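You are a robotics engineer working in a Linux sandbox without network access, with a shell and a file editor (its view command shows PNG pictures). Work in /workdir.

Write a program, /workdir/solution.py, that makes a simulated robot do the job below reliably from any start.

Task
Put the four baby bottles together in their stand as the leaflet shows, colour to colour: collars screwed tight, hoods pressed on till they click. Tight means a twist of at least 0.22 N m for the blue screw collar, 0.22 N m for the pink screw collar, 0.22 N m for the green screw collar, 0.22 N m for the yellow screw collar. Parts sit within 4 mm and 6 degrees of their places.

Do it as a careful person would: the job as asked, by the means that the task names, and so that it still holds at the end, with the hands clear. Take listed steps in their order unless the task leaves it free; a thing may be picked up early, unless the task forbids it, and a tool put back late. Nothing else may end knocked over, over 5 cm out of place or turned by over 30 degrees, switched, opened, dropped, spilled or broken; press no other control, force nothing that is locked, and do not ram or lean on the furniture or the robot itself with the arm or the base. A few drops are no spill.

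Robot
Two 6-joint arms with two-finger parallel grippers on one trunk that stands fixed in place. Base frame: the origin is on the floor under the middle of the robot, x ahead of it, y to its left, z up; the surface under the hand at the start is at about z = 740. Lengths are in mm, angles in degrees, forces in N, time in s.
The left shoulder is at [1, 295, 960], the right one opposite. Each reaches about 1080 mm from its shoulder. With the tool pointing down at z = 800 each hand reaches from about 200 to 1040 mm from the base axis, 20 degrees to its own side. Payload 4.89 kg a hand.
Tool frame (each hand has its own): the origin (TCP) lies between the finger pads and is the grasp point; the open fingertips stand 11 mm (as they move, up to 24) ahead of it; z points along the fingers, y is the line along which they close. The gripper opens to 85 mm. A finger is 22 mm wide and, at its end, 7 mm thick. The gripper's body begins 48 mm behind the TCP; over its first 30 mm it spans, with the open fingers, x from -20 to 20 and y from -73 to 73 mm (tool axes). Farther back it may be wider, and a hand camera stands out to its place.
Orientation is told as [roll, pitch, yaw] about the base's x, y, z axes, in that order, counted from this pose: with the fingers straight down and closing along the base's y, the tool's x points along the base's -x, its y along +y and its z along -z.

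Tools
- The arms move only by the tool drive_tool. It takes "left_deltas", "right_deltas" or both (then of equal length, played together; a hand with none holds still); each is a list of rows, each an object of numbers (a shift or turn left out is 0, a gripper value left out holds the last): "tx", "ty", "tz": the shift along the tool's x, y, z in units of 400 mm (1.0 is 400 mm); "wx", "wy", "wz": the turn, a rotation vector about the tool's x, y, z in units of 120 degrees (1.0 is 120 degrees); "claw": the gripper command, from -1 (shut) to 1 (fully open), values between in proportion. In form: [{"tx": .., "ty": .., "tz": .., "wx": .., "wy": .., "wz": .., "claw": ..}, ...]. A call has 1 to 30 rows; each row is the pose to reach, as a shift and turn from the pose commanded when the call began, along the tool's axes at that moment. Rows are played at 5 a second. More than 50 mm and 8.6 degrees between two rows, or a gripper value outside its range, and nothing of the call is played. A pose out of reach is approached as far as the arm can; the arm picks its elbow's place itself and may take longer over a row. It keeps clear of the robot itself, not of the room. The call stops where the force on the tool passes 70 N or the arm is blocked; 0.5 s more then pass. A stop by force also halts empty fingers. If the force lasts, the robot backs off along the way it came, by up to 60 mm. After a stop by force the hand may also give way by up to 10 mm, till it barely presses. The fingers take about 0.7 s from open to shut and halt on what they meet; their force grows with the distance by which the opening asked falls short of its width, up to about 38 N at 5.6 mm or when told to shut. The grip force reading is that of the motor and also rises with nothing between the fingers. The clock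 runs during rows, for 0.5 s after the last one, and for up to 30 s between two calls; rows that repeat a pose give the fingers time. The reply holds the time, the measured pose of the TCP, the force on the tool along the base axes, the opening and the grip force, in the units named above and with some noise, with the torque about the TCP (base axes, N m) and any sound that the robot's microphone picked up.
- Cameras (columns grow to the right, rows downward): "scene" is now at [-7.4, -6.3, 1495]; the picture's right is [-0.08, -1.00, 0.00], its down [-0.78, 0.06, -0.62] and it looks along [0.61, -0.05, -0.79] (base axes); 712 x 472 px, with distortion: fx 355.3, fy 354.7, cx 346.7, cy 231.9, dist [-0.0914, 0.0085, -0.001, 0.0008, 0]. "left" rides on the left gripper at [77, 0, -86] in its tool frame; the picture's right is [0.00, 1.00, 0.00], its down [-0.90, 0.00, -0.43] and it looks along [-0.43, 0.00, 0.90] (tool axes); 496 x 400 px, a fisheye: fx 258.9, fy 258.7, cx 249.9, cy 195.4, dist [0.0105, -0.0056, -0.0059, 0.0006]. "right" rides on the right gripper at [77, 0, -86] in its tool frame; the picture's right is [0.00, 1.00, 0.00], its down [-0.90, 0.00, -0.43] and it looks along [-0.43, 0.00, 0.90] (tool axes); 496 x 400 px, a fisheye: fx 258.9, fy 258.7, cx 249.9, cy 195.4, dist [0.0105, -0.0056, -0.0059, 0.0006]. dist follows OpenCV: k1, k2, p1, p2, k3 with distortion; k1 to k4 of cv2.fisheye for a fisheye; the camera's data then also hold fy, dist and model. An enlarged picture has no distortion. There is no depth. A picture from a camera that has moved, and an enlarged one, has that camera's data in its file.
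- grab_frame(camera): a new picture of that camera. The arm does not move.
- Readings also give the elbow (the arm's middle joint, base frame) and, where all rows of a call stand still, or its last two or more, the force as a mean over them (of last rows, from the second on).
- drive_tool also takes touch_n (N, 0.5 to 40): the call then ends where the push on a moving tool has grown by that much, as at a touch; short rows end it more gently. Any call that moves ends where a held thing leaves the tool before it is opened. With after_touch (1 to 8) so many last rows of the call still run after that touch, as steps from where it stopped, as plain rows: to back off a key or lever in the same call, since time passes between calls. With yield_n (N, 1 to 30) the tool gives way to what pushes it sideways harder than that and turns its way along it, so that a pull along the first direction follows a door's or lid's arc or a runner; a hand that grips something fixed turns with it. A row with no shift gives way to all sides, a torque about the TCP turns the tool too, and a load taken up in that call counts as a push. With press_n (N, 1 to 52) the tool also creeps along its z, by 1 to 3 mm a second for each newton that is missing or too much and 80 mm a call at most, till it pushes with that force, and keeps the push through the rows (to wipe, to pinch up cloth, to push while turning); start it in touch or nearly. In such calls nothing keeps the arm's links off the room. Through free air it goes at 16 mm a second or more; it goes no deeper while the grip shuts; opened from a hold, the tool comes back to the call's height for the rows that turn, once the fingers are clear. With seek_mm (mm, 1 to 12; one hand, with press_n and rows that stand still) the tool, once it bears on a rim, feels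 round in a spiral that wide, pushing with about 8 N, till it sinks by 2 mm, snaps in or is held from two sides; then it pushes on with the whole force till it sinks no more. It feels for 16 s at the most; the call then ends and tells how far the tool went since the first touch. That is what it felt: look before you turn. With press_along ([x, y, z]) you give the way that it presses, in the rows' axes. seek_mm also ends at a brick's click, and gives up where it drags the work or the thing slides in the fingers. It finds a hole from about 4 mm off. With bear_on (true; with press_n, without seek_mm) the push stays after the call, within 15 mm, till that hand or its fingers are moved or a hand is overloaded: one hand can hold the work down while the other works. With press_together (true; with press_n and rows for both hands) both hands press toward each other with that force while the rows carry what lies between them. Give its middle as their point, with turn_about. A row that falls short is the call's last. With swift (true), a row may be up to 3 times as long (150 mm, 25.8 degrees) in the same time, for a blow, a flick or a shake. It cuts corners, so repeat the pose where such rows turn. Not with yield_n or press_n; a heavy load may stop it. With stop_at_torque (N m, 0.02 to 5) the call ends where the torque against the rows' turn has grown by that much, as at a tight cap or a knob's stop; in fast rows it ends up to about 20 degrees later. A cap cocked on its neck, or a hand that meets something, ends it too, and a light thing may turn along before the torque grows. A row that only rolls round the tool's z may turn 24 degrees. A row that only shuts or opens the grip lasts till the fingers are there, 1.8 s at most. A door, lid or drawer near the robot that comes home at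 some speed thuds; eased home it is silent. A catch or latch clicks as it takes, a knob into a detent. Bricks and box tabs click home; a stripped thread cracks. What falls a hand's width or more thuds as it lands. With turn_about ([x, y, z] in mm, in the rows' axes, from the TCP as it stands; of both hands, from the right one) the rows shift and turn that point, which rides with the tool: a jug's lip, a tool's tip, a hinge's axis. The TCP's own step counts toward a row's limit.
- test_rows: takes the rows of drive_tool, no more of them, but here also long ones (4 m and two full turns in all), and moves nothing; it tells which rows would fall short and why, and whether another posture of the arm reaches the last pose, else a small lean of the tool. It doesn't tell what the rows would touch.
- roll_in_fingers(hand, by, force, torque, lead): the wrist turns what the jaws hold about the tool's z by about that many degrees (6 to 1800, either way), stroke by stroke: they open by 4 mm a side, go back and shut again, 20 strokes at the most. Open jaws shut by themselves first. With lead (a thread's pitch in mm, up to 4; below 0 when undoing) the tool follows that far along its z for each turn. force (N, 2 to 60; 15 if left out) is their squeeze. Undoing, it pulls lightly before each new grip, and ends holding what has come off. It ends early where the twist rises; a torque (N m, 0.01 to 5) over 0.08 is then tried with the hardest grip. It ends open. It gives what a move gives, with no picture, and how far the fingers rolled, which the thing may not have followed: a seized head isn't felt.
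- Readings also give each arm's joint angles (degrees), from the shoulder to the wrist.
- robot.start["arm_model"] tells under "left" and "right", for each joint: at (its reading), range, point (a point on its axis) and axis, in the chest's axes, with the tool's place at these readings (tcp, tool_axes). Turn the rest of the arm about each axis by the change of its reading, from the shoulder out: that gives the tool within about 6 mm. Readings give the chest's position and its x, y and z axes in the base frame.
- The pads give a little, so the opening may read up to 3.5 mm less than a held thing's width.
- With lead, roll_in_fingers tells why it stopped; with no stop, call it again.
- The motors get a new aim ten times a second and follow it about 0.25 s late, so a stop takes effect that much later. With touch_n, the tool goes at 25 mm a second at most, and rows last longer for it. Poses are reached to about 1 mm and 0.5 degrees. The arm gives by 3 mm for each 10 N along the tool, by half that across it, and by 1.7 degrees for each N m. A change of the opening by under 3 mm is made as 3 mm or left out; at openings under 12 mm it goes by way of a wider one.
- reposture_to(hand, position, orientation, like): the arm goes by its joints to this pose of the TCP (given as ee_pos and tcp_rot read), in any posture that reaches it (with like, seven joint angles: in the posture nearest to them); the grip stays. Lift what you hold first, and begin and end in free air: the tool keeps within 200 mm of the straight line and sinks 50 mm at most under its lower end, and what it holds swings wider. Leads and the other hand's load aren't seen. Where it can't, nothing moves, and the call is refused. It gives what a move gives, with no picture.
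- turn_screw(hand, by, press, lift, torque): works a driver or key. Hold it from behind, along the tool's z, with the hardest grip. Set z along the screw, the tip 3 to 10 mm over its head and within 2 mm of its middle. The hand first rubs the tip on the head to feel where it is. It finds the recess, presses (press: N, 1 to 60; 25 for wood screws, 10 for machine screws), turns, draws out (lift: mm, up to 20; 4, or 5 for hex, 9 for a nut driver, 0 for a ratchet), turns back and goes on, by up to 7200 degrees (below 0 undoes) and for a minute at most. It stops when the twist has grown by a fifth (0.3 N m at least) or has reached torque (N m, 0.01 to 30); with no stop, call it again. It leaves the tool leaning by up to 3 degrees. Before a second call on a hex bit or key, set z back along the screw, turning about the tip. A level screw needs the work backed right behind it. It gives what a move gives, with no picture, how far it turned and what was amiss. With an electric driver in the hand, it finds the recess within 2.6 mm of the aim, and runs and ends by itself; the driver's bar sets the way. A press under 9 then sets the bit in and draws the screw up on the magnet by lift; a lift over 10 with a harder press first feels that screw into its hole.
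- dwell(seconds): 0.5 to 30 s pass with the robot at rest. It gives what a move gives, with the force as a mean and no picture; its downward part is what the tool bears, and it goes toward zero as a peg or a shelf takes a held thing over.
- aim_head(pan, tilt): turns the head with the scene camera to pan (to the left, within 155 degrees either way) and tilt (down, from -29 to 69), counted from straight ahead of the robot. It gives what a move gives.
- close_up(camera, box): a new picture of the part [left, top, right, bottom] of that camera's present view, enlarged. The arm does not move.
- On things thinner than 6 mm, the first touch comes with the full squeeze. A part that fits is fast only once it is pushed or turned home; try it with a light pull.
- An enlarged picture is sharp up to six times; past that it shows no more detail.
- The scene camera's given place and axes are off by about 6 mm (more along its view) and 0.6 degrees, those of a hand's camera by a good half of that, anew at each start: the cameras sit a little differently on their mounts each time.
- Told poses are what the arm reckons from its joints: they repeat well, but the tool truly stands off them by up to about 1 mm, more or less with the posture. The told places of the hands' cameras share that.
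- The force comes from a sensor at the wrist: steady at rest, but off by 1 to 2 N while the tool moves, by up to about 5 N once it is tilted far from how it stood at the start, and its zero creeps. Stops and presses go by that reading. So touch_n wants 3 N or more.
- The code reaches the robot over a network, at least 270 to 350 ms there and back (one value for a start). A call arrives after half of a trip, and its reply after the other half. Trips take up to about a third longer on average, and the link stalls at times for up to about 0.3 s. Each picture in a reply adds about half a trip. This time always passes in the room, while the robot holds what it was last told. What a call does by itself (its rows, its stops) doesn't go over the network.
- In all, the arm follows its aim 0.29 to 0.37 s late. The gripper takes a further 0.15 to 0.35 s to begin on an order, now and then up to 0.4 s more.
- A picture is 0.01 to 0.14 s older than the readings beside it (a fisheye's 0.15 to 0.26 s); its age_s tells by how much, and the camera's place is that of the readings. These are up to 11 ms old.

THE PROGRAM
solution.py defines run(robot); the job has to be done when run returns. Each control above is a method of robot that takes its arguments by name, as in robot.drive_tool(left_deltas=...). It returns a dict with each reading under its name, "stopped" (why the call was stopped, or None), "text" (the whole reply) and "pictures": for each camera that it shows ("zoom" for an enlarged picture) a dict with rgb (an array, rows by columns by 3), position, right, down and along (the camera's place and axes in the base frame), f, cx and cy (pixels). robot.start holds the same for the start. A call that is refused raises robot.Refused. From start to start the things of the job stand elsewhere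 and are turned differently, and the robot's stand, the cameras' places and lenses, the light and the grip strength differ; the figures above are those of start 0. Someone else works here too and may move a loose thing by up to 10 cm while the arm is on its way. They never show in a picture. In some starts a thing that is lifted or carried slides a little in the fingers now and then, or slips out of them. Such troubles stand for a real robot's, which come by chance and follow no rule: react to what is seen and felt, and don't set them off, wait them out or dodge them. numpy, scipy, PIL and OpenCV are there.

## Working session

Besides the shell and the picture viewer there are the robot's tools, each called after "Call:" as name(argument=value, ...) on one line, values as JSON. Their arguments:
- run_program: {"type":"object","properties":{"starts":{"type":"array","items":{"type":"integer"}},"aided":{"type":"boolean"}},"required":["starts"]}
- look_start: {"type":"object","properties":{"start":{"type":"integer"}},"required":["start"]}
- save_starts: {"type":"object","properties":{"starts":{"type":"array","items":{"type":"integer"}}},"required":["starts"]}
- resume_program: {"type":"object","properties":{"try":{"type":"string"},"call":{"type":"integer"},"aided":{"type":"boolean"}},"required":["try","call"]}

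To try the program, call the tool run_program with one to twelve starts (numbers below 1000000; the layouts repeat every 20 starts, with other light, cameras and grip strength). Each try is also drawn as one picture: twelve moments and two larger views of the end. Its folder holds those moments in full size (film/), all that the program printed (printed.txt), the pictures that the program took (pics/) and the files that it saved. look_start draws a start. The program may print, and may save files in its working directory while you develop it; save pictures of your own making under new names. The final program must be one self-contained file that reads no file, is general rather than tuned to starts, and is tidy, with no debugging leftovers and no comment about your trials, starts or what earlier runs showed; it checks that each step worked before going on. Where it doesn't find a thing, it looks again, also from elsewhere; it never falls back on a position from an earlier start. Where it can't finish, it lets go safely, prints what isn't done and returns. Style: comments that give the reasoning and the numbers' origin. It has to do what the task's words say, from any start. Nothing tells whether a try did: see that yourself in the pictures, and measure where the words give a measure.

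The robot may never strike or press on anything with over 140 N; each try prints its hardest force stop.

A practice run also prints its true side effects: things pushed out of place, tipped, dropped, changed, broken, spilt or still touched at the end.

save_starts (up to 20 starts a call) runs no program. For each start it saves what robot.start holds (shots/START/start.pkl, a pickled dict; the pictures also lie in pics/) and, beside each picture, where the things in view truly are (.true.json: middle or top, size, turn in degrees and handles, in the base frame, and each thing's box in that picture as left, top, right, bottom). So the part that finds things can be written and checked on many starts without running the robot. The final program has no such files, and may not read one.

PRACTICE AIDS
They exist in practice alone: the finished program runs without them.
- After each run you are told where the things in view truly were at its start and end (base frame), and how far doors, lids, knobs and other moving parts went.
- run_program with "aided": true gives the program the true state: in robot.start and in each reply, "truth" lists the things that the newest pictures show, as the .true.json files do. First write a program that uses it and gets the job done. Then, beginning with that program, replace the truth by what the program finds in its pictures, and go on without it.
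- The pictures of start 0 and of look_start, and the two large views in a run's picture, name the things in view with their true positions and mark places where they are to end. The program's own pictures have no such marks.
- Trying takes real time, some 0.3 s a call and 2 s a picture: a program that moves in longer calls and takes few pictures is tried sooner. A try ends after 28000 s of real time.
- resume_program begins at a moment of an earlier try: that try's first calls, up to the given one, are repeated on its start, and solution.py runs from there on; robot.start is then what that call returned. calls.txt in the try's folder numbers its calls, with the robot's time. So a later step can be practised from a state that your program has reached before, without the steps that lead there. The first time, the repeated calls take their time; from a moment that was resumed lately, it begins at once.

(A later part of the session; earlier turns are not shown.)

```bash
cd /workdir; cat dev/src/c_arm.py dev/src/d_bench.py
```

```text
# ---------------------------------------------------------------------------- the arms

# Link lengths and joint ranges follow robot.start["arm_model"].
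SIDE = {"left": 1, "right": -1}
BASE = {hand: np.array([60.0, 420.0 * side, 960.0]) for hand, side in SIDE.items()}
UPPER_ARM, FOREARM, WRIST, HAND_LENGTH, OFFSET = 425.0, 392.0, 100.0, 242.0, 134.0
DOWN = np.diag([-1.0, 1.0, -1.0])     # the tool's axes at roll, pitch and yaw zero
EYE = np.array([77.0, 0.0, -86.0])    # a hand's camera, in the tool's frame
GAZE = np.array([-0.43, 0.0, 0.903])


@dataclass(eq=False)
class Pose:
    """One pose of a tool, or many along a first axis."""
    pos: np.ndarray
    rot: np.ndarray

    def __getitem__(self, index):
        return Pose(self.pos[index], self.rot[index])

    def shifted(self, shift):
        return Pose(self.pos + shift, self.rot)

    def backed(self, distance):
        return self.shifted(-distance * self.rot[..., 2])

    def to_base(self, part):
        return part.moved(self.pos, self.rot)

    def to_tool(self, part):
        return part.moved(-self.rot.T @ self.pos, self.rot.T)


def stacked(poses):
    return Pose(np.vstack([p.pos for p in poses]), np.concatenate([p.rot.reshape(-1, 3, 3) for p in poses]))


def fingertip(gap):
    """How far the fingertips stand ahead of the TCP: they swing on 57.5 mm links."""
    return np.sqrt(57.5 ** 2 - (gap / 2 - 5.5) ** 2) - 33


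class Posture:
    """The elbow-up postures of one arm for many poses of its tool."""

    def __init__(self, hand, poses):
        side, self.base, self.poses = SIDE[hand], BASE[hand], poses
        along = poses.rot[..., 2]
        self.wrist = poses.pos - HAND_LENGTH * along
        out = self.wrist - self.base
        span = np.maximum(np.hypot(out[:, 0], out[:, 1]), OFFSET + 1)
        heading = np.arctan2(out[:, 1], out[:, 0]) + side * np.arcsin(OFFSET / span)
        forward = np.column_stack([np.cos(heading), np.sin(heading), 0 * heading])
        self.inward = side * np.cross(forward, UP)
        self.hinge = side * np.cross(self.inward, along)
        upright = np.linalg.norm(self.hinge, axis=1)
        self.hinge /= upright[:, None] + 1e-9
        out = out - WRIST * self.hinge
        far = np.sum(out * forward, axis=1)
        reach = np.hypot(far, out[:, 2])
        bend = np.arccos(np.clip((reach ** 2 - UPPER_ARM ** 2 - FOREARM ** 2) / (2 * UPPER_ARM * FOREARM), -1, 1))
        lean = np.arctan2(far, out[:, 2]) - np.arctan2(FOREARM * np.sin(bend), UPPER_ARM + FOREARM * np.cos(bend))
        self.elbow = self.base + UPPER_ARM * (np.sin(lean)[:, None] * forward + np.cos(lean)[:, None] * UP)
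        pitch = np.degrees(lean + bend + np.arctan2(self.hinge[:, 2], np.sum(self.hinge * forward, axis=1)))
        # The last joint's angle: from the wrist's hinge to the tool's -x, about the tool's z.
        self.roll = np.degrees(np.arctan2(np.sum(self.hinge * poses.rot[..., 1], axis=1),
                                          -np.sum(self.hinge * poses.rot[..., 0], axis=1)))
        # What is left to the nearest limit, in degrees or, for the reach, in steps of 3 mm.
        self.spare = np.min([(UPPER_ARM + FOREARM - 6 - reach) / 3, 158 - np.degrees(bend), pitch + 55,
                             250 - pitch, np.degrees(np.arcsin(np.minimum(upright, 1))) - 25,
                             168 - np.abs(self.roll), 100 - np.abs(np.degrees(heading)), (span - 230) / 3], axis=0)

    def links(self):
        """The arm down to the wrist as balls: (centres, radii)."""
        hub = self.wrist - WRIST * self.hinge
        shoulder = self.base + 0 * hub
        bars = [(shoulder + 138 * self.inward, self.elbow + 138 * self.inward, 58, 9),
                (self.elbow + 145 * self.inward, self.elbow, 62, 3),
                (self.elbow, hub - 127 * self.inward, 44, 9),
                (hub - 150 * self.inward, hub, 46, 5),
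                (hub - 20 * self.hinge, self.wrist, 44, 4),
                (self.wrist - 20 * self.poses.rot[..., 2], self.poses.backed(105).pos, 42, 6)]
        return (np.concatenate([np.linspace(a, b, count, axis=1) for a, b, _, count in bars], axis=1),
                np.concatenate([[radius] * count for _, _, radius, count in bars]))


def hand_balls(gap):
    """Fingers, palm and camera as rows of (x, y, z, radius) in the tool's frame."""
    inner, tip = gap / 2, fingertip(gap)
    finger = [(x, inner + 3.5, tip - back, 3.5) for x in (-8, 0, 8) for back in (3, 9)]
    finger += [(x, inner + 6.5, tip - back, 7) for x in (-5, 5) for back in (13, 23, 33)]
    finger += [(x, inner + out, tip - back, 9) for x in (-9, 9) for out, back in ((14, 41), (25, 52))]
    finger += [(x, 0.5 * inner + 39, z, 12) for x in (-8, 8) for z in (-55, -70, -85)] + [(0, 28, -68, 21)]
    rest = [(0, 0, -68, 21), (83, 0, -101, 26), (52, 0, -110, 17), (-38, 0, -95, 20), (-38, 0, -116, 20)]
    return np.vstack([finger, np.multiply(finger, [1, -1, 1, 1]), rest])


def part_balls(part):
    """A part's skin as rows of (x, y, z, radius)."""
    shape = part.shape
    heights = np.linspace(0, shape.height, int(shape.height / 12) + 2)
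    points = part.circles([*zip(np.interp(heights, *shape.outline.T[::-1]), heights), *shape.drums[:, [0, 1]]], 10)
    return np.column_stack([points, np.zeros(len(points))])


def body_balls(posture, gap, held=None):
    """Arm, hand and held part (in the tool's frame) as balls: (centres, radii)."""
    local = hand_balls(gap) if held is None else np.vstack([hand_balls(gap), part_balls(held)])
    centres, radii = posture.links()
    placed = posture.poses.pos[:, None] + local[:, :3] @ posture.poses.rot.transpose(0, 2, 1)
    return np.concatenate([centres, placed], axis=1), np.r_[radii, local[:, 3]]


def line(start, end, step=25.0):
    """Poses along the straight way from start to end."""
    swivel = turn_of(start.rot.T @ end.rot)
    count = int(max(np.linalg.norm(end.pos - start.pos) / step, np.linalg.norm(swivel) / 3.6) + 1)
    shares = np.arange(1, count + 1)[:, None] / count
    return Pose(start.pos + shares * (end.pos - start.pos),
                start.rot @ Rotation.from_rotvec(np.radians(shares * swivel)).as_matrix())


def sweep(hand, start, end):
    """Like line, but the tool turns the way round that keeps its last joint in range."""
    rolls = Posture(hand, stacked([start, end])).roll
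    swivel = turn_of(swing(start.rot[:, 2], end.rot[:, 2]))
    count = int(max(np.linalg.norm(end.pos - start.pos) / 21, np.hypot(np.ptp(rolls), np.linalg.norm(swivel)) / 2.4) + 1)
    shares = np.arange(1, count + 1)[:, None] / count
    poses = Pose(start.pos + shares * (end.pos - start.pos),
                 Rotation.from_rotvec(np.radians(shares * swivel)).as_matrix() @ start.rot)
    lacking = rolls[0] + shares * (rolls[1] - rolls[0]) - Posture(hand, poses).roll[:, None]
    return Pose(poses.pos, poses.rot @ Rotation.from_rotvec(np.radians(lacking * UP)).as_matrix())


# ---------------------------------------------------------------------------- the table

CELL = 4.0  # of the maps seen from above
GRID = np.stack(np.meshgrid(np.arange(100, 1500, CELL), np.arange(-1100, 1100, CELL), indexing="ij"), axis=-1)
PLATE_HALF = (158.0, 44.0)
# The leaflet is an A3 board that leans back by 29 degrees, so its top is 144 behind its foot.
LEAFLET_WIDTH, LEAFLET_BACK, LEAFLET_HEIGHT = 420.0, 144.0, 260.0


class NotDone(Exception):
    """A step that cannot be finished."""


class Patch:
    """A rectangle on the level; heading is that of its first axis."""

    def __init__(self, centre, heading, half):
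        self.centre, self.heading, self.half = np.array(centre[:2], float), heading, np.array(half, float)
        self.axes = turn(heading * UP)[:2, :2]

    def local(self, points):
        return (points[..., :2] - self.centre) @ self.axes

    def place(self, along, across, z):
        return np.r_[self.centre + self.axes @ [along, across], z]

    def beyond(self, points):
        """How far the points lie outside; negative inside."""
        return (np.abs(self.local(points)) - self.half).max(axis=-1)

    def corners(self, z, grow=0.0):
        return np.array([self.place(*((self.half + grow) * sign), z) for sign in product((-1, 1), repeat=2)])


def from_above(view, mask, z):
    """Map of a mask, for things at the level z."""
    pixels = view.pixel(np.dstack([GRID, np.full(GRID.shape[:2], z)]))
    return view.sample(np.float32(mask) * (view.hidden == 0), pixels)


def largest(mask, gaps, thin):
    """The largest region of a map, with gaps closed and thin parts cut off (sizes in mm)."""
    mask = np.uint8(mask)
    for operation, size in ((cv2.MORPH_CLOSE, gaps), (cv2.MORPH_OPEN, thin)):
        mask = cv2.morphologyEx(mask, operation, np.ones((2 * round(size / CELL / 2) + 1,) * 2))
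    count, regions, boxes, _ = cv2.connectedComponentsWithStats(mask)
    if count < 2:
        raise NotDone("the table, the mat or the leaflet is not in view")
    return regions == 1 + np.argmax(boxes[1:, 4])


def guess_cast(view):
    """The colour cast that puts most pixels on mat, wood and white at once."""
    chroma = view.chroma[(view.value > 50) & (view.hidden == 0)] + view.camera.cast
    counts = np.histogram2d(*chroma.T, bins=200, range=[[-1, 1], [-1, 1]])[0]
    counts = cv2.GaussianBlur(counts, (0, 0), 3)
    anchors = [np.round(np.mean(PALETTE[name], axis=0) * 100).astype(int) + 70 for name in ("mat", "wood", "white")]
    score = np.prod([counts[a:a + 61, b:b + 61] for a, b in anchors], axis=0)
    return (np.array(np.unravel_index(score.argmax(), score.shape)) - 30) / 100


class Bench:
    """All that is known of the table and the things on it."""

    def __init__(self):
        self.table = self.mat = self.leaflet = self.plate = None
        self.loose = []
        self.stacks = {}  # for each colour its ring and the parts that sit in it so far

    def map_table(self, view):
        """Find the mat, the table and the leaflet in a picture of the whole table."""
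        mat = largest(from_above(view, view.has("mat"), TABLE_Z + MAT) > 0.5, 0, 30)
        centre, size, heading = cv2.minAreaRect(np.float32(GRID[mat]))
        heading = (heading + 45) % 90 - 45
        self.mat = Patch(centre, heading, (min(size) / 2 + CELL / 2, max(size) / 2 + CELL / 2))
        local = self.mat.local(GRID)
        wood = from_above(view, view.has("wood"), TABLE_Z) > 0.5
        top = largest((wood | (self.mat.beyond(GRID) < 0)) & (local[..., 0] > -self.mat.half[0] - 60), 12, 30)
        # Things hide bits of the table's edges, so each is taken where most rows end. The
        # mat lies in the middle of its width, and the right edge is the clear one.
        ahead, across = (np.ma.array(local[..., axis], mask=~top) for axis in (0, 1))
        near = np.percentile(ahead.min(axis=0).compressed(), 25)
        far = np.percentile(ahead.max(axis=0).compressed(), 75)
        right = np.percentile(across.min(axis=1).compressed(), 25)
        self.table = Patch(self.mat.place((near + far) / 2, 0, 0), heading, ((far - near) / 2, -right))
        self.find_leaflet(view)

    def find_leaflet(self, view):
        """Fit the board's foot and lower sides to the big white patch behind the mat."""
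        white = from_above(view, view.has("white"), TABLE_Z) > 0.5
        board = largest(white & (self.table.beyond(GRID) < -20) & (self.mat.beyond(GRID) > -10), 28, 80)
        foot = GRID[board.argmax(axis=0), np.arange(board.shape[1])][board.any(axis=0)]
        foot = np.median(foot[foot[:, 0] < np.median(foot[:, 0]) + 25], axis=0)
        shifts = np.array(list(product(np.arange(-21, 22, 3), np.arange(-60, 61, 3), [0])))[:, None]
        slope = unit([LEAFLET_BACK, 0, LEAFLET_HEIGHT])

        def border(inset):
            half = LEAFLET_WIDTH / 2 - inset
            return np.array([inset * slope + [0, y, 0] for y in np.linspace(-200, 200, 40)]
                            + [up * slope + [0, y, 0] for y in (-half, half) for up in range(10, 130, 8)])

        best = -2.0, None
        for heading in range(-15, 16):
            rotation = turn(heading * UP)
            inside, outside = (view.sample(view.has("white"), view.pixel(
                np.r_[foot, TABLE_Z] + shifts + border(inset) @ rotation.T)).mean(axis=1) for inset in (4, -4))
            score = inside - outside
            if score.max() > best[0]:
                centre = foot + (shifts[score.argmax(), 0] + rotation[:, 0] * LEAFLET_BACK / 2)[:2]
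                best = score.max(), Patch(centre, heading, (LEAFLET_BACK / 2, LEAFLET_WIDTH / 2))
        self.leaflet = best[1]

    def balance(self, view):
        """Take the camera's colour cast from the mat."""
        on_mat = GRID[self.mat.beyond(GRID) < -15]
        pixels = view.pixel(np.column_stack([on_mat, np.full(len(on_mat), TABLE_Z + MAT)]))
        pixels = pixels[~view.is_hidden(pixels) & (view.sample(view.value, pixels) > 35)]
        if len(pixels) > 200:
            view.camera.cast += np.median(view.sample(view.chroma, pixels), axis=0) - MAT_CHROMA
            view.classify()

    def find_stand(self, view):
        """Find the white plate with its four rings, empty or full."""
        floor = TABLE_Z + MAT + PLATE
        plain = from_above(view, view.has("white") - view.has("mat") - view.has("wood"), floor - 3)
        offsets = CELL * np.moveaxis(np.mgrid[-45:46, -45:46], 0, -1)
        spoke = np.linalg.norm(offsets, axis=-1)

        def contrast(image, inner, outer):
            return cv2.filter2D(image, -1, np.float32(inner / inner.sum() - outer / outer.sum()))

        rings = [contrast(from_above(view, view.has(colour), floor + 20), abs(spoke - 26) < 4, abs(spoke - 39) < 4)
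                 for colour in COLOURS]
        best, on_table = (0.0, None), self.table.beyond(GRID) < 0
        for heading in range(0, 180, 2):
            # The plate's border tells where it is, the rings' colours which way round.
            beyond = Patch((0, 0), heading, PLATE_HALF).beyond(offsets)
            border = contrast(plain, abs(beyond + 5) < 5, abs(beyond - 5) < 5)
            for way in (heading, heading + 180):
                step = leaning(90, way)[:2] * PITCH / CELL
                score = on_table * (border + 0.2 * sum(
                    np.roll(ring, np.round((1.5 - k) * step).astype(int), (0, 1)) for k, ring in enumerate(rings)))
                if score.max() > best[0]:
                    best = score.max(), Patch(GRID.reshape(-1, 2)[score.argmax()], way, PLATE_HALF)
        if best[0] < 0.8:  # of 2.8
            raise NotDone("the stand is not in view")
        self.set_stand(best[1])
        return best[0]

    def set_stand(self, plate):
        """Put the stand there, with all that sits in it."""
        self.plate = plate
        for index, colour in enumerate(COLOURS):
            ring = new_part("ring", colour, plate.place((index - 1.5) * PITCH, 0, TABLE_Z + MAT + PLATE))
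            stack = self.stacks.get(colour, [ring])
            self.stacks[colour] = [part.moved(ring.pos - stack[0].pos) for part in stack]

    def floor(self, point):
        """The height on which a thing at this place rests."""
        if self.plate.beyond(point) < 0:
            return TABLE_Z + MAT + PLATE
        return TABLE_Z + (MAT if self.mat.beyond(point) < 0 else 0)

    @property
    def seated(self):
        return [part for stack in self.stacks.values() for part in stack]

    def wanted(self, colour):
        """The kinds of the parts in this colour class that are not in the stand yet."""
        kinds = {"white": ["vent"] * 4, "amber": ["teat"] * 4}.get(colour, ["bottle", "collar", "hood"])
        return list((Counter(kinds) - Counter(part.kind for part in self.seated if part.colour == colour)).elements())

    def fixtures(self, view, colour):
        """Where the picture shows things, other than loose parts, that may have this colour."""
        mask = np.ones_like(view.hidden)
        view.paint(mask, self.table.corners(TABLE_Z, -4), value=0)
        board = self.leaflet.corners(TABLE_Z, 5)
        board[2:, 2] += LEAFLET_HEIGHT + 10
        view.paint(mask, board)
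        if colour == "white":
            view.paint(mask, np.vstack([self.plate.corners(TABLE_Z + MAT + k * PLATE, 4) for k in (0, 1)]))
        for part in self.seated:
            view.paint_part(mask, part, grow=3)
        return mask

    def update(self, view):
        """Bring the list of loose parts into line with this picture."""
        covered = np.zeros_like(view.hidden)  # by the parts found so far
        plain = view.has("mat") + view.has("wood") + view.has("white") > 0
        # The rims of clear parts look white or amber, so those classes come last.
        for colour in (*COLOURS, "amber", "white"):
            ignore = self.fixtures(view, colour) | (0 if colour in COLOURS else covered)
            blind = view.hidden | ignore | ~(plain | (view.has(colour) > 0))
            known = [part for part in self.loose if part.colour == colour]
            in_sight = [part for part in known if view.sample(
                blind, view.pixel(part.circles(part.shape.outline, 12)), 1, cv2.INTER_NEAREST).mean() < 0.25]
            wanted, found = self.wanted(colour), []

            def merit(option):
                """A large part explains more; one that is known to lie elsewhere is unlikely."""
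                quality, part = option
                if any(old.kind == part.kind and old.is_near(part) for old in known):
                    quality += 0.15
                elif sum(old.kind == part.kind and old not in in_sight for old in known) >= wanted.count(part.kind):
                    quality -= 0.2
                return (quality - 0.38) * (part.shape.height + 40)

            while options := candidates(view, colour, set(wanted), self.floor, ignore):
                best = max(options, key=merit)
                if merit(best) < 0:
                    break
                found.append(best[1])
                wanted.remove(best[1].kind)
                for mask in (ignore, covered):
                    view.paint_part(mask, best[1], grow=2)
            gone = in_sight + [old for old in known if any(old.is_near(new) for new in found)]
            self.loose = [part for part in self.loose if part not in gone] + found

    def hide_blockers(self, view, part):
        """Mark in the view the other things that stand between the camera and the part."""
        rays = np.linspace(view.eye, part.circles(part.shape.outline, 8), 40)
        for other in self.loose + self.seated:
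            if np.linalg.norm((other.centre - part.centre)[:2]) > 25 and distance_to(other, rays, 0).min() < 1:
                view.paint_part(view.hidden, other, grow=1.5)

    def clearance(self, centres, radii, skip=()):
        """For each pose, how far its balls stay from (the floor, all else)."""
        z = centres[..., 2]
        # The mat's edge is known to a few mm only, and a guarded move can feel it.
        floor = TABLE_Z + MAT * (self.mat.beyond(centres) < -8)
        beside = np.maximum(self.table.beyond(centres) - 40, 0)
        # Walls rise at the table's far and right edges. The beam that carries the arms
        # reaches to x = 135 and z = 810; the head's mast stands on it.
        walls = np.min(self.table.half - self.table.local(centres) * [1, -1], axis=-1)
        trunk = np.minimum(np.maximum(centres[..., 0] - 135, z - 810), np.linalg.norm(centres[..., :2], axis=-1) - 35)
        back, side = np.moveaxis(self.leaflet.local(centres), -1, 0)
        face = (z - TABLE_Z) * LEAFLET_BACK - (back + LEAFLET_BACK / 2) * LEAFLET_HEIGHT
        leaflet = np.max([face / np.hypot(LEAFLET_BACK, LEAFLET_HEIGHT), np.abs(side) - self.leaflet.half[1],
                          z - TABLE_Z - LEAFLET_HEIGHT, back - LEAFLET_BACK], axis=0) - 5
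        plate = np.maximum(self.plate.beyond(centres), z - TABLE_Z - MAT - PLATE)
        ground = np.minimum(np.maximum(z - floor, beside), plate) - radii
        room = (np.min([walls, trunk, leaflet], axis=0) - radii).min(axis=1)
        for part in self.loose + self.seated:
            if part not in skip:
                room = np.minimum(room, distance_to(part, centres, radii))
        return ground.min(axis=1), room


def distance_to(part, centres, radii):
    """For each pose, how far its balls stay from the part; at most 60 is told."""
    out = centres - part.pos
    height = out @ part.axis
    square = np.einsum("ijk,ijk->ij", out, out)
    near = square < (part.shape.height + part.shape.radius + 60 + radii) ** 2
    height, spoke = height[near], np.sqrt(np.maximum(square[near] - height[near] ** 2, 0))
    gaps = np.full(near.shape, np.inf)
    for radius, low, high in part.shape.drums:
        side, end = spoke - radius, np.maximum(low - height, height - high)
        gap = np.hypot(np.maximum(side, 0), np.maximum(end, 0)) + np.minimum(np.maximum(side, end), 0)
        gaps[near] = np.minimum(gaps[near], gap)
    return np.minimum((gaps - radii).min(axis=1), 60)


def hide_balls(view, centres, radii):
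    """Mark where these balls of the robot cover the picture."""
    for centre, radius in zip(centres, radii):
        if (centre - view.eye) @ view.axes[:, 2] > radius + 5:
            view.paint(view.hidden, around(centre, 1.06 * radius))
```

```bash
cd /workdir; cat dev/src/e_rig.py dev/src/f_plan.py
```

```text
# ---------------------------------------------------------------------------- moving and looking

# High and wide, where the hands hide nothing of the table from the head.
PARK = {"left": Pose(np.array([320.0, 430.0, 1150.0]), DOWN), "right": Pose(np.array([320.0, -400.0, 1150.0]), DOWN)}
CLUTTER = TABLE_Z + MAT + 125  # no loose part reaches this height, wherever it may have been put
SHUT, WIDE = 0.0, 85.0


class Mishap(Exception):
    """Something is not as expected; look afresh and try again."""


def other_hand(hand):
    return HANDS[1 - HANDS.index(hand)]


class Rig:
    """The robot: its readings, its moves clear of the bench, and its pictures."""

    def __init__(self, robot, bench):
        self.robot, self.bench, self.reading = robot, bench, robot.start
        self.lenses = dict(robot.start["pictures"])
        self.cameras = {name: Camera() for name in ("scene", *HANDS)}
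        self.held = dict.fromkeys(HANDS)  # each hand's part, in its tool's frame
        self.snaps = 0  # heard so far

    def call(self, control, **arguments):
        self.reading = getattr(self.robot, control)(**arguments)
        self.snaps += bool(re.search("heard:.*(snap|click)", self.reading["text"]))
        return self.reading

    def pose(self, hand):
        spin = Rotation.from_euler("xyz", self.reading[f"{hand}_tcp_rot"], degrees=True).as_matrix()
        return Pose(np.array(self.reading[f"{hand}_ee_pos"], float), spin @ DOWN)

    def gap(self, hand):
        return self.reading[f"{hand}_finger_gap"]

    def body(self, hand):
        centres, radii = body_balls(Posture(hand, stacked([self.pose(hand)])), self.gap(hand), self.held[hand])
        return centres[0], radii

    def grip(self, hand, gap):
        self.call("drive_tool", **{f"{hand}_deltas": [{"claw": gap / 42.5 - 1}] * 2})

    def drive(self, hand, poses, gap=None, **options):
        """Play these poses as rows. Returns why it stopped early, or None."""
        # 20 rows of 8 degrees keep each call's turn under half a revolution.
        for first in range(0, len(poses.pos), 20):
            start, some = self.pose(hand), poses[first:first + 20]
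            steps = np.hstack([(some.pos - start.pos) @ start.rot / 400, turn_of(start.rot.T @ some.rot) / 120])
            rows = [dict(zip(("tx", "ty", "tz", "wx", "wy", "wz"), step.tolist())) for step in steps]
            if gap is not None:
                rows[0]["claw"] = gap / 42.5 - 1
            if stopped := self.call("drive_tool", **{f"{hand}_deltas": rows}, **options)["stopped"]:
                return stopped
        return None

    def follow(self, hand, path, gap=None):
        """Go along a finely spaced path in rows of 44 mm and 7.5 degrees at most."""
        path = stacked([self.pose(hand), path])
        rows = [0]
        for index in range(2, len(path.pos)):
            last = path[rows[-1]]
            if (np.linalg.norm(path.pos[index] - last.pos) > 44
                    or np.linalg.norm(turn_of(last.rot.T @ path.rot[index])) > 7.5):
                rows.append(index - 1)
        # The last pose comes twice, so that the arm is at rest for a picture.
        if stopped := self.drive(hand, path[rows[1:] + [-1, -1]], gap):
            raise Mishap(f"the {hand} arm stopped: {stopped}")

    def slide(self, hand, goal, gap=None):
        self.follow(hand, line(self.pose(hand), goal, 10), gap)

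    def feel(self, hand, goal, force):
        """Go straight to goal, gently at the end. Returns by how far a touch left it short."""
        start = self.pose(hand)
        way = goal.pos - start.pos
        # The first row takes out what the last move left over, square to the way.
        along = min((goal.rot[:, 2], -UP), key=lambda direction: angle(direction, way))
        start = goal.shifted(-along * (way @ along))
        slow = goal.shifted(-along * min(way @ along, 8))
        # A stop lags by 0.3 s, so the last 8 mm go at 8 mm a second.
        self.drive(hand, stacked([start, line(start, slow, 12), line(slow, goal, 1.7)]), touch_n=force)
        return (goal.pos - self.pose(hand).pos) @ along

    def room(self, hand, poses, gap, held=None, skip=(), partner=None):
        """For each pose: (joints' spare, distance to the floor, distance to all else).

        The other arm counts where it stands, or as `partner` (centres, radii) has it.
        """
        posture = Posture(hand, poses)
        centres, radii = body_balls(posture, gap, held)
        ground, room = self.bench.clearance(centres, radii, skip)
        others, sizes = self.body(other_hand(hand)) if partner is None else partner
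        others, sizes, big = others[sizes > 8], sizes[sizes > 8], radii > 8
        apart = cdist(centres[:, big].reshape(-1, 3), others).reshape(len(room), -1, len(sizes))
        return posture.spare, ground, np.minimum(room, (apart - sizes - radii[big, None]).min(axis=(1, 2)))

    def travel(self, hand, goal, gap=None):
        """Go to goal by the shortest of the ways up, across and down that keeps clear."""
        start, held = self.pose(hand), self.held[hand]
        width = self.gap(hand) if gap is None else max(gap, self.gap(hand))

        def waypoints(end):
            centres, radii = body_balls(Posture(hand, stacked([end])), width, held)
            home = unit((BASE[hand] - end.pos) * [1, 1, 0])
            rise = max(CLUTTER - np.min(centres[0, :, 2] - radii), 0)
            return [(end.shifted(up * UP + back * home), 3 * max(rise - up, 0))
                    for up in {0, rise, rise + 50, rise + 110, rise + 190} for back in (0, 70, 180)]

        def length(option):
            (out, low_out), (into, low_in) = option
            legs = np.linalg.norm(np.diff([start.pos, out.pos, into.pos, goal.pos], axis=0), axis=1)
            # Only a short hop may stay among the things on the table.
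            return legs.sum() + 0.2 * (legs[0] + legs[2]) + (low_out + low_in) * (legs[1] > 45)

        best = -np.inf, None
        for (out, _), (into, _) in sorted(product(waypoints(start), waypoints(goal)), key=length):
            path = stacked([start, line(start, out, 15), sweep(hand, out, into), line(into, goal, 15)])
            spare = Posture(hand, path).spare
            if spare.min() < min(0, spare[0] - 0.5):
                continue
            _, ground, room = self.room(hand, path, width, held)
            # Wanted are 22 mm, since the arm cuts corners; near its ends a way can't have them.
            free = np.minimum(ground, room)
            wanted = np.min([free[end] - 2 + 0.2 * np.linalg.norm(path.pos - path.pos[end], axis=1)
                             for end in (0, -1)], axis=0).clip(max=22)
            score = np.min(free - wanted) - 100 * (free.min() < min(free[0], free[-1], 6) - 2)
            if score > best[0] + 2:
                best = score, path
            if score >= 0:
                break
        if best[0] < -50:
            raise Mishap(f"the {hand} arm has no clear way to {goal.pos.round()}")
        self.follow(hand, best[1], gap)

    def park(self, *hands):
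        for hand in hands:
            if np.linalg.norm(self.pose(hand).pos - PARK[hand].pos) > 10:
                self.travel(hand, PARK[hand])

    @staticmethod
    def parked(hand):
        centres, radii = body_balls(Posture(hand, stacked([PARK[hand]])), WIDE)
        return centres[0], radii

    def picture(self, name, points):
        """An enlarged view of these points, with the robot's own parts marked as hidden."""
        lens = self.lenses[name]
        size = np.array(lens["rgb"].shape[1::-1])
        if name == "scene":
            mount, aspect = np.eye(3), 1.5
            local = (points - lens["position"]) @ np.column_stack([lens[k] for k in ("right", "down", "along")])
            flat = local[:, :2] / local[:, 2:]
            flat *= 1 + lens["dist"][0] * np.sum(flat ** 2, axis=1, keepdims=True).clip(max=2)
        else:
            pose = self.pose(name)
            mount, aspect = pose.rot, 1.0
            local = ((points - pose.pos) @ pose.rot - EYE) @ frame(GAZE, np.array([0.0, 1.0, 0.0]))
            off = np.linalg.norm(local[:, :2], axis=1, keepdims=True) + 1e-9
            flat = local[:, :2] / off * np.arctan2(off, local[:, 2:])  # a fisheye maps angles evenly
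        pixels = (flat * lens["f"] + [lens["cx"], lens["cy"]]).clip(0, size)
        # Past six times, enlarging shows no more.
        half = np.array([aspect, 1]) * np.max([*np.ptp(pixels, axis=0) / [2 * aspect, 2], size[1] / 10])
        half = np.minimum(half, size / 2 if name == "scene" else 185)
        middle = np.clip((pixels.min(axis=0) + pixels.max(axis=0)) / 2, half, size - half)
        box = [int(v) for v in np.r_[middle - half, middle + half].round()]
        view = View(self.robot.close_up(camera=name, box=box)["pictures"]["zoom"], self.cameras[name], mount)
        for hand in HANDS:
            if hand != name:
                centres, radii = self.body(hand)
                hide_balls(view, centres, radii + 14)
        if name != "scene":
            hide_fingers(view, pose, self.gap(name))
        return view

    def viewpoint(self, hand, point, distance, like=None, skip=()):
        """A pose, turned about as `like`, from which this hand's camera sees the point."""
        # 17 degrees off the tool's axis, a thing shows well above the fingertips.
        ray = np.array([-np.sin(np.radians(17)), 0, np.cos(np.radians(17))])
        leans = [UP] + [leaning(tilt, heading) for tilt in (20, 40) for heading in range(0, 360, 45)]
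        rots = np.array([swing(UP, lean) @ turn(yaw * UP) @ DOWN for lean in leans for yaw in range(0, 360, 30)])
        poses = Pose(point - rots @ (EYE + distance * ray), rots)
        spare, ground, room = self.room(hand, poses, WIDE, partner=self.parked(other_hand(hand)))
        sight = poses.pos[:, None] + (EYE + np.arange(30, distance - 40, 15)[:, None] * ray) @ rots.transpose(0, 2, 1)
        clear = self.bench.clearance(sight, np.zeros(sight.shape[1]), skip)[1]
        like = self.pose(hand).rot if like is None else like
        cost = (np.linalg.norm(turn_of(like.T @ rots), axis=1) + 4 * np.maximum(25 - clear, 0)
                + 5 * np.maximum(30 - room, 0) + 5 * np.maximum(8 - spare, 0))
        cost[(spare < 0) | (room < 12) | (ground < CLUTTER - TABLE_Z - 20)] = np.inf
        return poses[cost.argmin()] if np.isfinite(cost.min()) else None

    def look(self, hand, point, distance, radius, like=None, skip=()):
        """Bring this hand's camera to see the point and `radius` mm around it."""
        pose = self.viewpoint(hand, point, distance, like, skip)
        if pose is None:
            raise Mishap(f"the {hand} hand cannot look at {point.round()}")
        self.park(other_hand(hand))
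        self.travel(hand, pose, WIDE)
        return self.picture(hand, around(point, radius))


def hide_fingers(view, pose, gap):
    inner, tip = gap / 2, fingertip(gap)
    for side in (-1, 1):
        pad = np.array(list(product((-12, 12), (side * (inner - 0.8), side * (inner + 8)), (tip - 40, tip + 1))))
        view.paint(view.hidden, pose.pos + pad @ pose.rot.T)
    balls = hand_balls(gap)
    balls = balls[(balls[:, 0] < 40) & (balls[:, 3] > 4)]
    hide_balls(view, pose.pos + balls[:, :3] @ pose.rot.T, balls[:, 3])


# ---------------------------------------------------------------------------- choosing grasps

@dataclass
class Grasp:
    """How a kind of part is taken. Slant is the angle between the fingers and its axis."""
    height: float   # on the part, of the pads' contact
    beyond: float   # how far the fingertips reach past the contact
    width: float    # the gap that is read when it is held
    opening: float  # 5.5 mm to spare on each side
    squeeze: float  # the gap that is asked for
    drop: float     # how far over its seat it is let go
    slants: tuple   # with which it can be set on its seat


GRASPS = {
    "bottle": Grasp(60, 10, 47.7, 59, SHUT, 0.7, (0, 20, 35, 45, 55, 62)),
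    "vent": Grasp(11, 4.5, 33.3, 45, SHUT, 3.0, (0,)),  # the fingertips reach 2.5 under its flange
    "teat": Grasp(8, 3, 24.5, 39, 23, 0.5, (0,)),  # a hard grip squashes it oval, and it no longer fits
    "collar": Grasp(7.5, 3.5, 47.4, 59, SHUT, 0.5, (0, 15)),
    "hood": Grasp(21, 7, 44.5, 59, 41, 0.5, (0, 15, 25, 35)),  # thin-walled: about 15 N is plenty
}
LEANING_SLANTS = (12, 25, 35)                 # for parts that are first set down somewhere better
FALLEN_SLANTS = (45, 65, 90, 115, 135, 155, 180)  # and that have to be turned on the way
STEEPEST = 63.0  # a tool tilted farther from straight down brings the wrist onto the table
HOP_COST = 120.0
# The least room around a grasp. The model of the hand errs on the large side by some mm,
# and the last stretch is felt, so less is tried where there is no other way.
MARGINS = (2.5, -1.5, -5.0)


def in_hand(part, slant):
    """The part in the tool's frame, as it is meant to be held."""
    grasp = GRASPS[part.kind]
    axis = np.array([np.sin(np.radians(slant)), 0, -np.cos(np.radians(slant))])
    contact = (fingertip(grasp.width) - grasp.beyond) * UP
    return replace(part, pos=contact - grasp.height * axis, axis=axis)


def pose_for(held, goal, like):
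    """The tool's pose, turned as little as can be from `like`, that brings held to goal."""
    rot = swing(like @ held.axis, goal.axis) @ like
    return Pose(goal.pos - rot @ held.pos, rot)


def stand_off(part):
    """How far back along the tool the fingertips are 20 mm clear of the part."""
    grasp = GRASPS[part.kind]
    return max(part.shape.height - grasp.height + grasp.beyond + 20, 50)


def aside(pose, point):
    """The shift, away from the camera, that keeps a held part from hiding the point under it."""
    return 28 * unit((point - pose.pos - pose.rot @ EYE) * [1, 1, 0])


@dataclass
class Hop:
    """One carry of a part by one hand."""
    cost: float
    part: Part
    goal: Part
    hand: str
    slant: float
    pick: np.ndarray   # the tool's axes at the grasp
    place: np.ndarray  # and at the release
    colour: str        # of the ring that the part is meant for
    final: bool        # goal is the seat, not a resting place on the way


class Planner:
    def __init__(self, rig):
        self.rig, self.bench = rig, rig.bench
        self.margin = MARGINS[0]

    def seat(self, part, colour):
        """Where the part rests when it is set on this colour's stack."""
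        ring, top = self.bench.stacks[colour][0], self.bench.stacks[colour][-1]
        return replace(part, pos=np.r_[top.at(0.7 * top.shape.height)[:2], ring.pos[2] + SEAT[part.kind]], axis=UP)

    def lift(self, goal):
        """How high over its goal a part is held for the last look."""
        tops = [part.at(part.shape.height)[2] for part in self.bench.seated
                if np.linalg.norm((part.pos - goal.pos)[:2]) < 100]
        return max(max(tops, default=0) + 14 - goal.lowest, 40)

    def holds(self, part, slants, skip=(), placing=False):
        """The best way to hold the part here, for each (hand, slant): (cost, tool's axes)."""
        grasp, found = GRASPS[part.kind], {}
        below = [other for other in self.bench.seated
                 if other.kind != "ring" and np.linalg.norm((other.pos - part.pos)[:2]) < 20]
        spins = Rotation.from_rotvec(np.radians(np.arange(0, 360, 15))[:, None] * part.axis).as_matrix()
        level = frame(part.axis, UP if part.tilt > 1 else AHEAD)  # its y is level
        for hand, slant in product(HANDS, {sign * s for s in slants for sign in (1, -1)} - {-180}):
            held = in_hand(part, slant)
            rots = spins @ level @ frame(held.axis, cross([0, 1, 0], held.axis)).T
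            tilt = np.degrees(np.arccos(np.clip(-rots[:, 2, 2], -1, 1)))
            askew = np.degrees(np.arcsin(np.abs(rots[:, 2, 1])))
            poses = Pose(part.pos - rots @ held.pos, rots)
            posture = Posture(hand, poses)
            cost = 0.3 * tilt + 0.3 * abs(slant) + 1.5 * askew + 0.04 * np.abs(posture.roll)
            cost += 0.03 * np.linalg.norm(part.pos - BASE[hand])
            usable = (tilt <= STEEPEST) & (askew < 25) & (posture.spare > 0)
            if not usable.any():
                continue
            poses, cost = poses[usable], cost[usable]
            stations = [poses, poses.backed(25), poses.backed(stand_off(part)), poses.shifted(25 * UP),
                        poses.shifted(self.lift(part) * UP)]
            if placing:
                stations.append(stations[-1].shifted([aside(poses[k], part.pos) for k in range(len(cost))]))
            spare, ground, room = (values.reshape(len(stations), -1).min(axis=0) for values in self.rig.room(
                hand, stacked(stations), grasp.opening, skip=[*skip, *below], partner=Rig.parked(other_hand(hand))))
            cost += 0.4 * np.maximum(16 - room, 0) ** 2 + np.maximum(10 - spare, 0)
            cost[(spare < 0) | (ground < min(self.margin / 2, 0)) | (room < self.margin)] = np.inf
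            if np.isfinite(cost.min()):
                found[hand, slant] = cost.min(), poses.rot[cost.argmin()]
        return found

    def resting_places(self, part, count=7):
        """Free places on the mat, spread over it, the roomiest first."""
        mat = self.bench.mat
        spots = np.array([mat.place(a, b, TABLE_Z + MAT + 12) for a in np.arange(55 - mat.half[0], mat.half[0] - 54, 30)
                          for b in np.arange(55 - mat.half[1], mat.half[1] - 54, 30)])
        others = [other.centre[:2] for other in self.bench.loose if other is not part] + [(0, 0)]
        free = np.min([cdist(spots[:, :2], others).min(axis=1) - 30, self.bench.plate.beyond(spots),
                       self.bench.leaflet.beyond(spots)], axis=0)
        # Near the middle both hands reach.
        merit = np.minimum(free, 100) - 0.05 * np.abs(spots[:, 1]) - 1000 * (free < 32)
        places = []
        while len(places) < count and merit.max() > -500:
            places.append(spots[merit.argmax()])
            merit[np.linalg.norm(spots - places[-1], axis=1) < 100] = -1000
        return places

    def route(self, parts, colours):
        """The first hop of the cheapest way for one of these parts to one of these stacks."""
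        pairs = [(part, colour) for part in parts for colour in colours if part.colour in (colour, "white", "amber")]
        for self.margin in MARGINS:
            hops = list(filter(None, (self.direct(part, colour) for part, colour in pairs)))
            if min((hop.cost for hop in hops), default=np.inf) > 2 * HOP_COST:
                hops += filter(None, (self.detour(part, colour) for part, colour in dict(pairs).items()))
            if hops:
                return min(hops, key=lambda hop: hop.cost)
        return None

    def direct(self, part, colour):
        goal, slants = self.seat(part, colour), GRASPS[part.kind].slants
        ends = [(goal, self.holds(goal, slants, [part], placing=True), 0.0)]
        return cheapest(part, self.holds(part, slants, [part]), ends, colour, True)

    def detour(self, part, colour):
        """The first hop of a way that sets the part down on the mat, up to three times."""
        goal, seating = self.seat(part, colour), GRASPS[part.kind].slants
        slants = {*seating, *LEANING_SLANTS, *(FALLEN_SLANTS if part.tilt > 45 else ())}
        start = self.holds(part, slants, [part])
        if not start:
            return None
        reached = [(goal, self.holds(goal, seating, [part], placing=True), 0.0)]
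        places, stops, best = self.resting_places(part), [], None
        lying = [leaning(part.shape.rests[0], heading) for heading in range(0, 360, 60)]
        for axes in ([UP], lying if part.tilt > 45 else [], []):
            for place, axis in product(places, axes):
                # It is let go 2 mm over the mat, so that no error in height presses it down.
                stop = part.resting(place, TABLE_Z + MAT + 2, axis)
                stops.append((stop, self.holds(stop, slants, [part], placing=True)))
            hops = [(stop, ways, cheapest(stop, ways, reached, colour, False)) for stop, ways in stops]
            onward = [(stop, ways, hop.cost + HOP_COST) for stop, ways, hop in hops if hop]
            best = cheapest(part, start, onward, colour, False)
            if best and best.cost < 3.5 * HOP_COST:
                break
            reached = reached[:1] + onward
        return best

    def set_down(self, hand, colour):
        """A hop that puts what this hand holds on the mat, upright if it can."""
        held = self.rig.held[hand]
        slant = round(np.degrees(np.arctan2(held.axis[0], -held.axis[2])))
        lying = [leaning(tilt, heading) for tilt in (90, 180) for heading in range(0, 360, 60)]
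        for axes in ([UP], lying):
            stops = [held.resting(place, TABLE_Z + MAT + 2, axis) for place in self.resting_places(held) for axis in axes]
            ends = [(stop, self.holds(stop, [slant], placing=True), 0.0) for stop in stops]
            if hop := cheapest(held, {(hand, slant): (0.0, DOWN)}, ends, colour, False):
                return hop
        raise NotDone(f"there is no place to put the {held} down")

    def clamp(self, colour, likely):
        """(turning hand, its axes, the other hand's pose at the bottle) for screwing a collar on."""
        _, bottle, *_, collar = self.bench.stacks[colour]
        # The holder comes in low from the front with its camera underneath, where it is
        # out of the way of the turning hand, and grips between the ring and the shoulder.
        options = list(product(range(-40, 41, 10), (32, 28, 38), (43, 52)))
        rots = np.array([frame(-leaning(90 - dip, heading + 180), -UP) for heading, dip, _ in options])
        poses = Pose(np.array([bottle.at(height) for *_, height in options]), rots).backed(12)
        effort = np.array([abs(heading) / 4 + abs(dip - 32) + (height - 43) / 3 for heading, dip, height in options])
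        best = np.inf, None
        for (hand, _), (cost, rot) in self.holds(collar, (0,)).items():
            turning = pose_for(in_hand(collar, 0), collar, rot)
            spun = Pose(np.tile(turning.pos, (8, 1)), np.array([turn(45 * k * UP) @ rot for k in range(8)]))
            centres, radii = body_balls(Posture(hand, spun), GRASPS["collar"].opening)
            spare, ground, room = (values.reshape(4, -1).min(axis=0) for values in self.rig.room(
                other_hand(hand), stacked([poses.backed(back) for back in (0, 30, 60, 90)]), GRASPS["bottle"].opening,
                skip=[bottle], partner=(centres.reshape(-1, 3), np.tile(radii, 8))))
            costs = effort + cost + 30 * (hand != likely) + np.maximum(10 - np.minimum(room, spare), 0) ** 2
            costs[(spare < 0) | (ground < 4) | (room < -3)] = np.inf
            if costs.min() < best[0]:
                best = costs.min(), (hand, rot, poses[costs.argmin()])
        return best[1]


def cheapest(part, start, ends, colour, final):
    """The best hop to one of ends, each (goal, holds there, cost from there on)."""
    hops = [Hop(start[way][0] + ways[way][0] + rest, part, goal, *way, start[way][1], ways[way][1], colour, final)
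            for goal, ways, rest in ends if goal is not part for way in start.keys() & ways.keys()]
    return min(hops, key=lambda hop: hop.cost, default=None)
```

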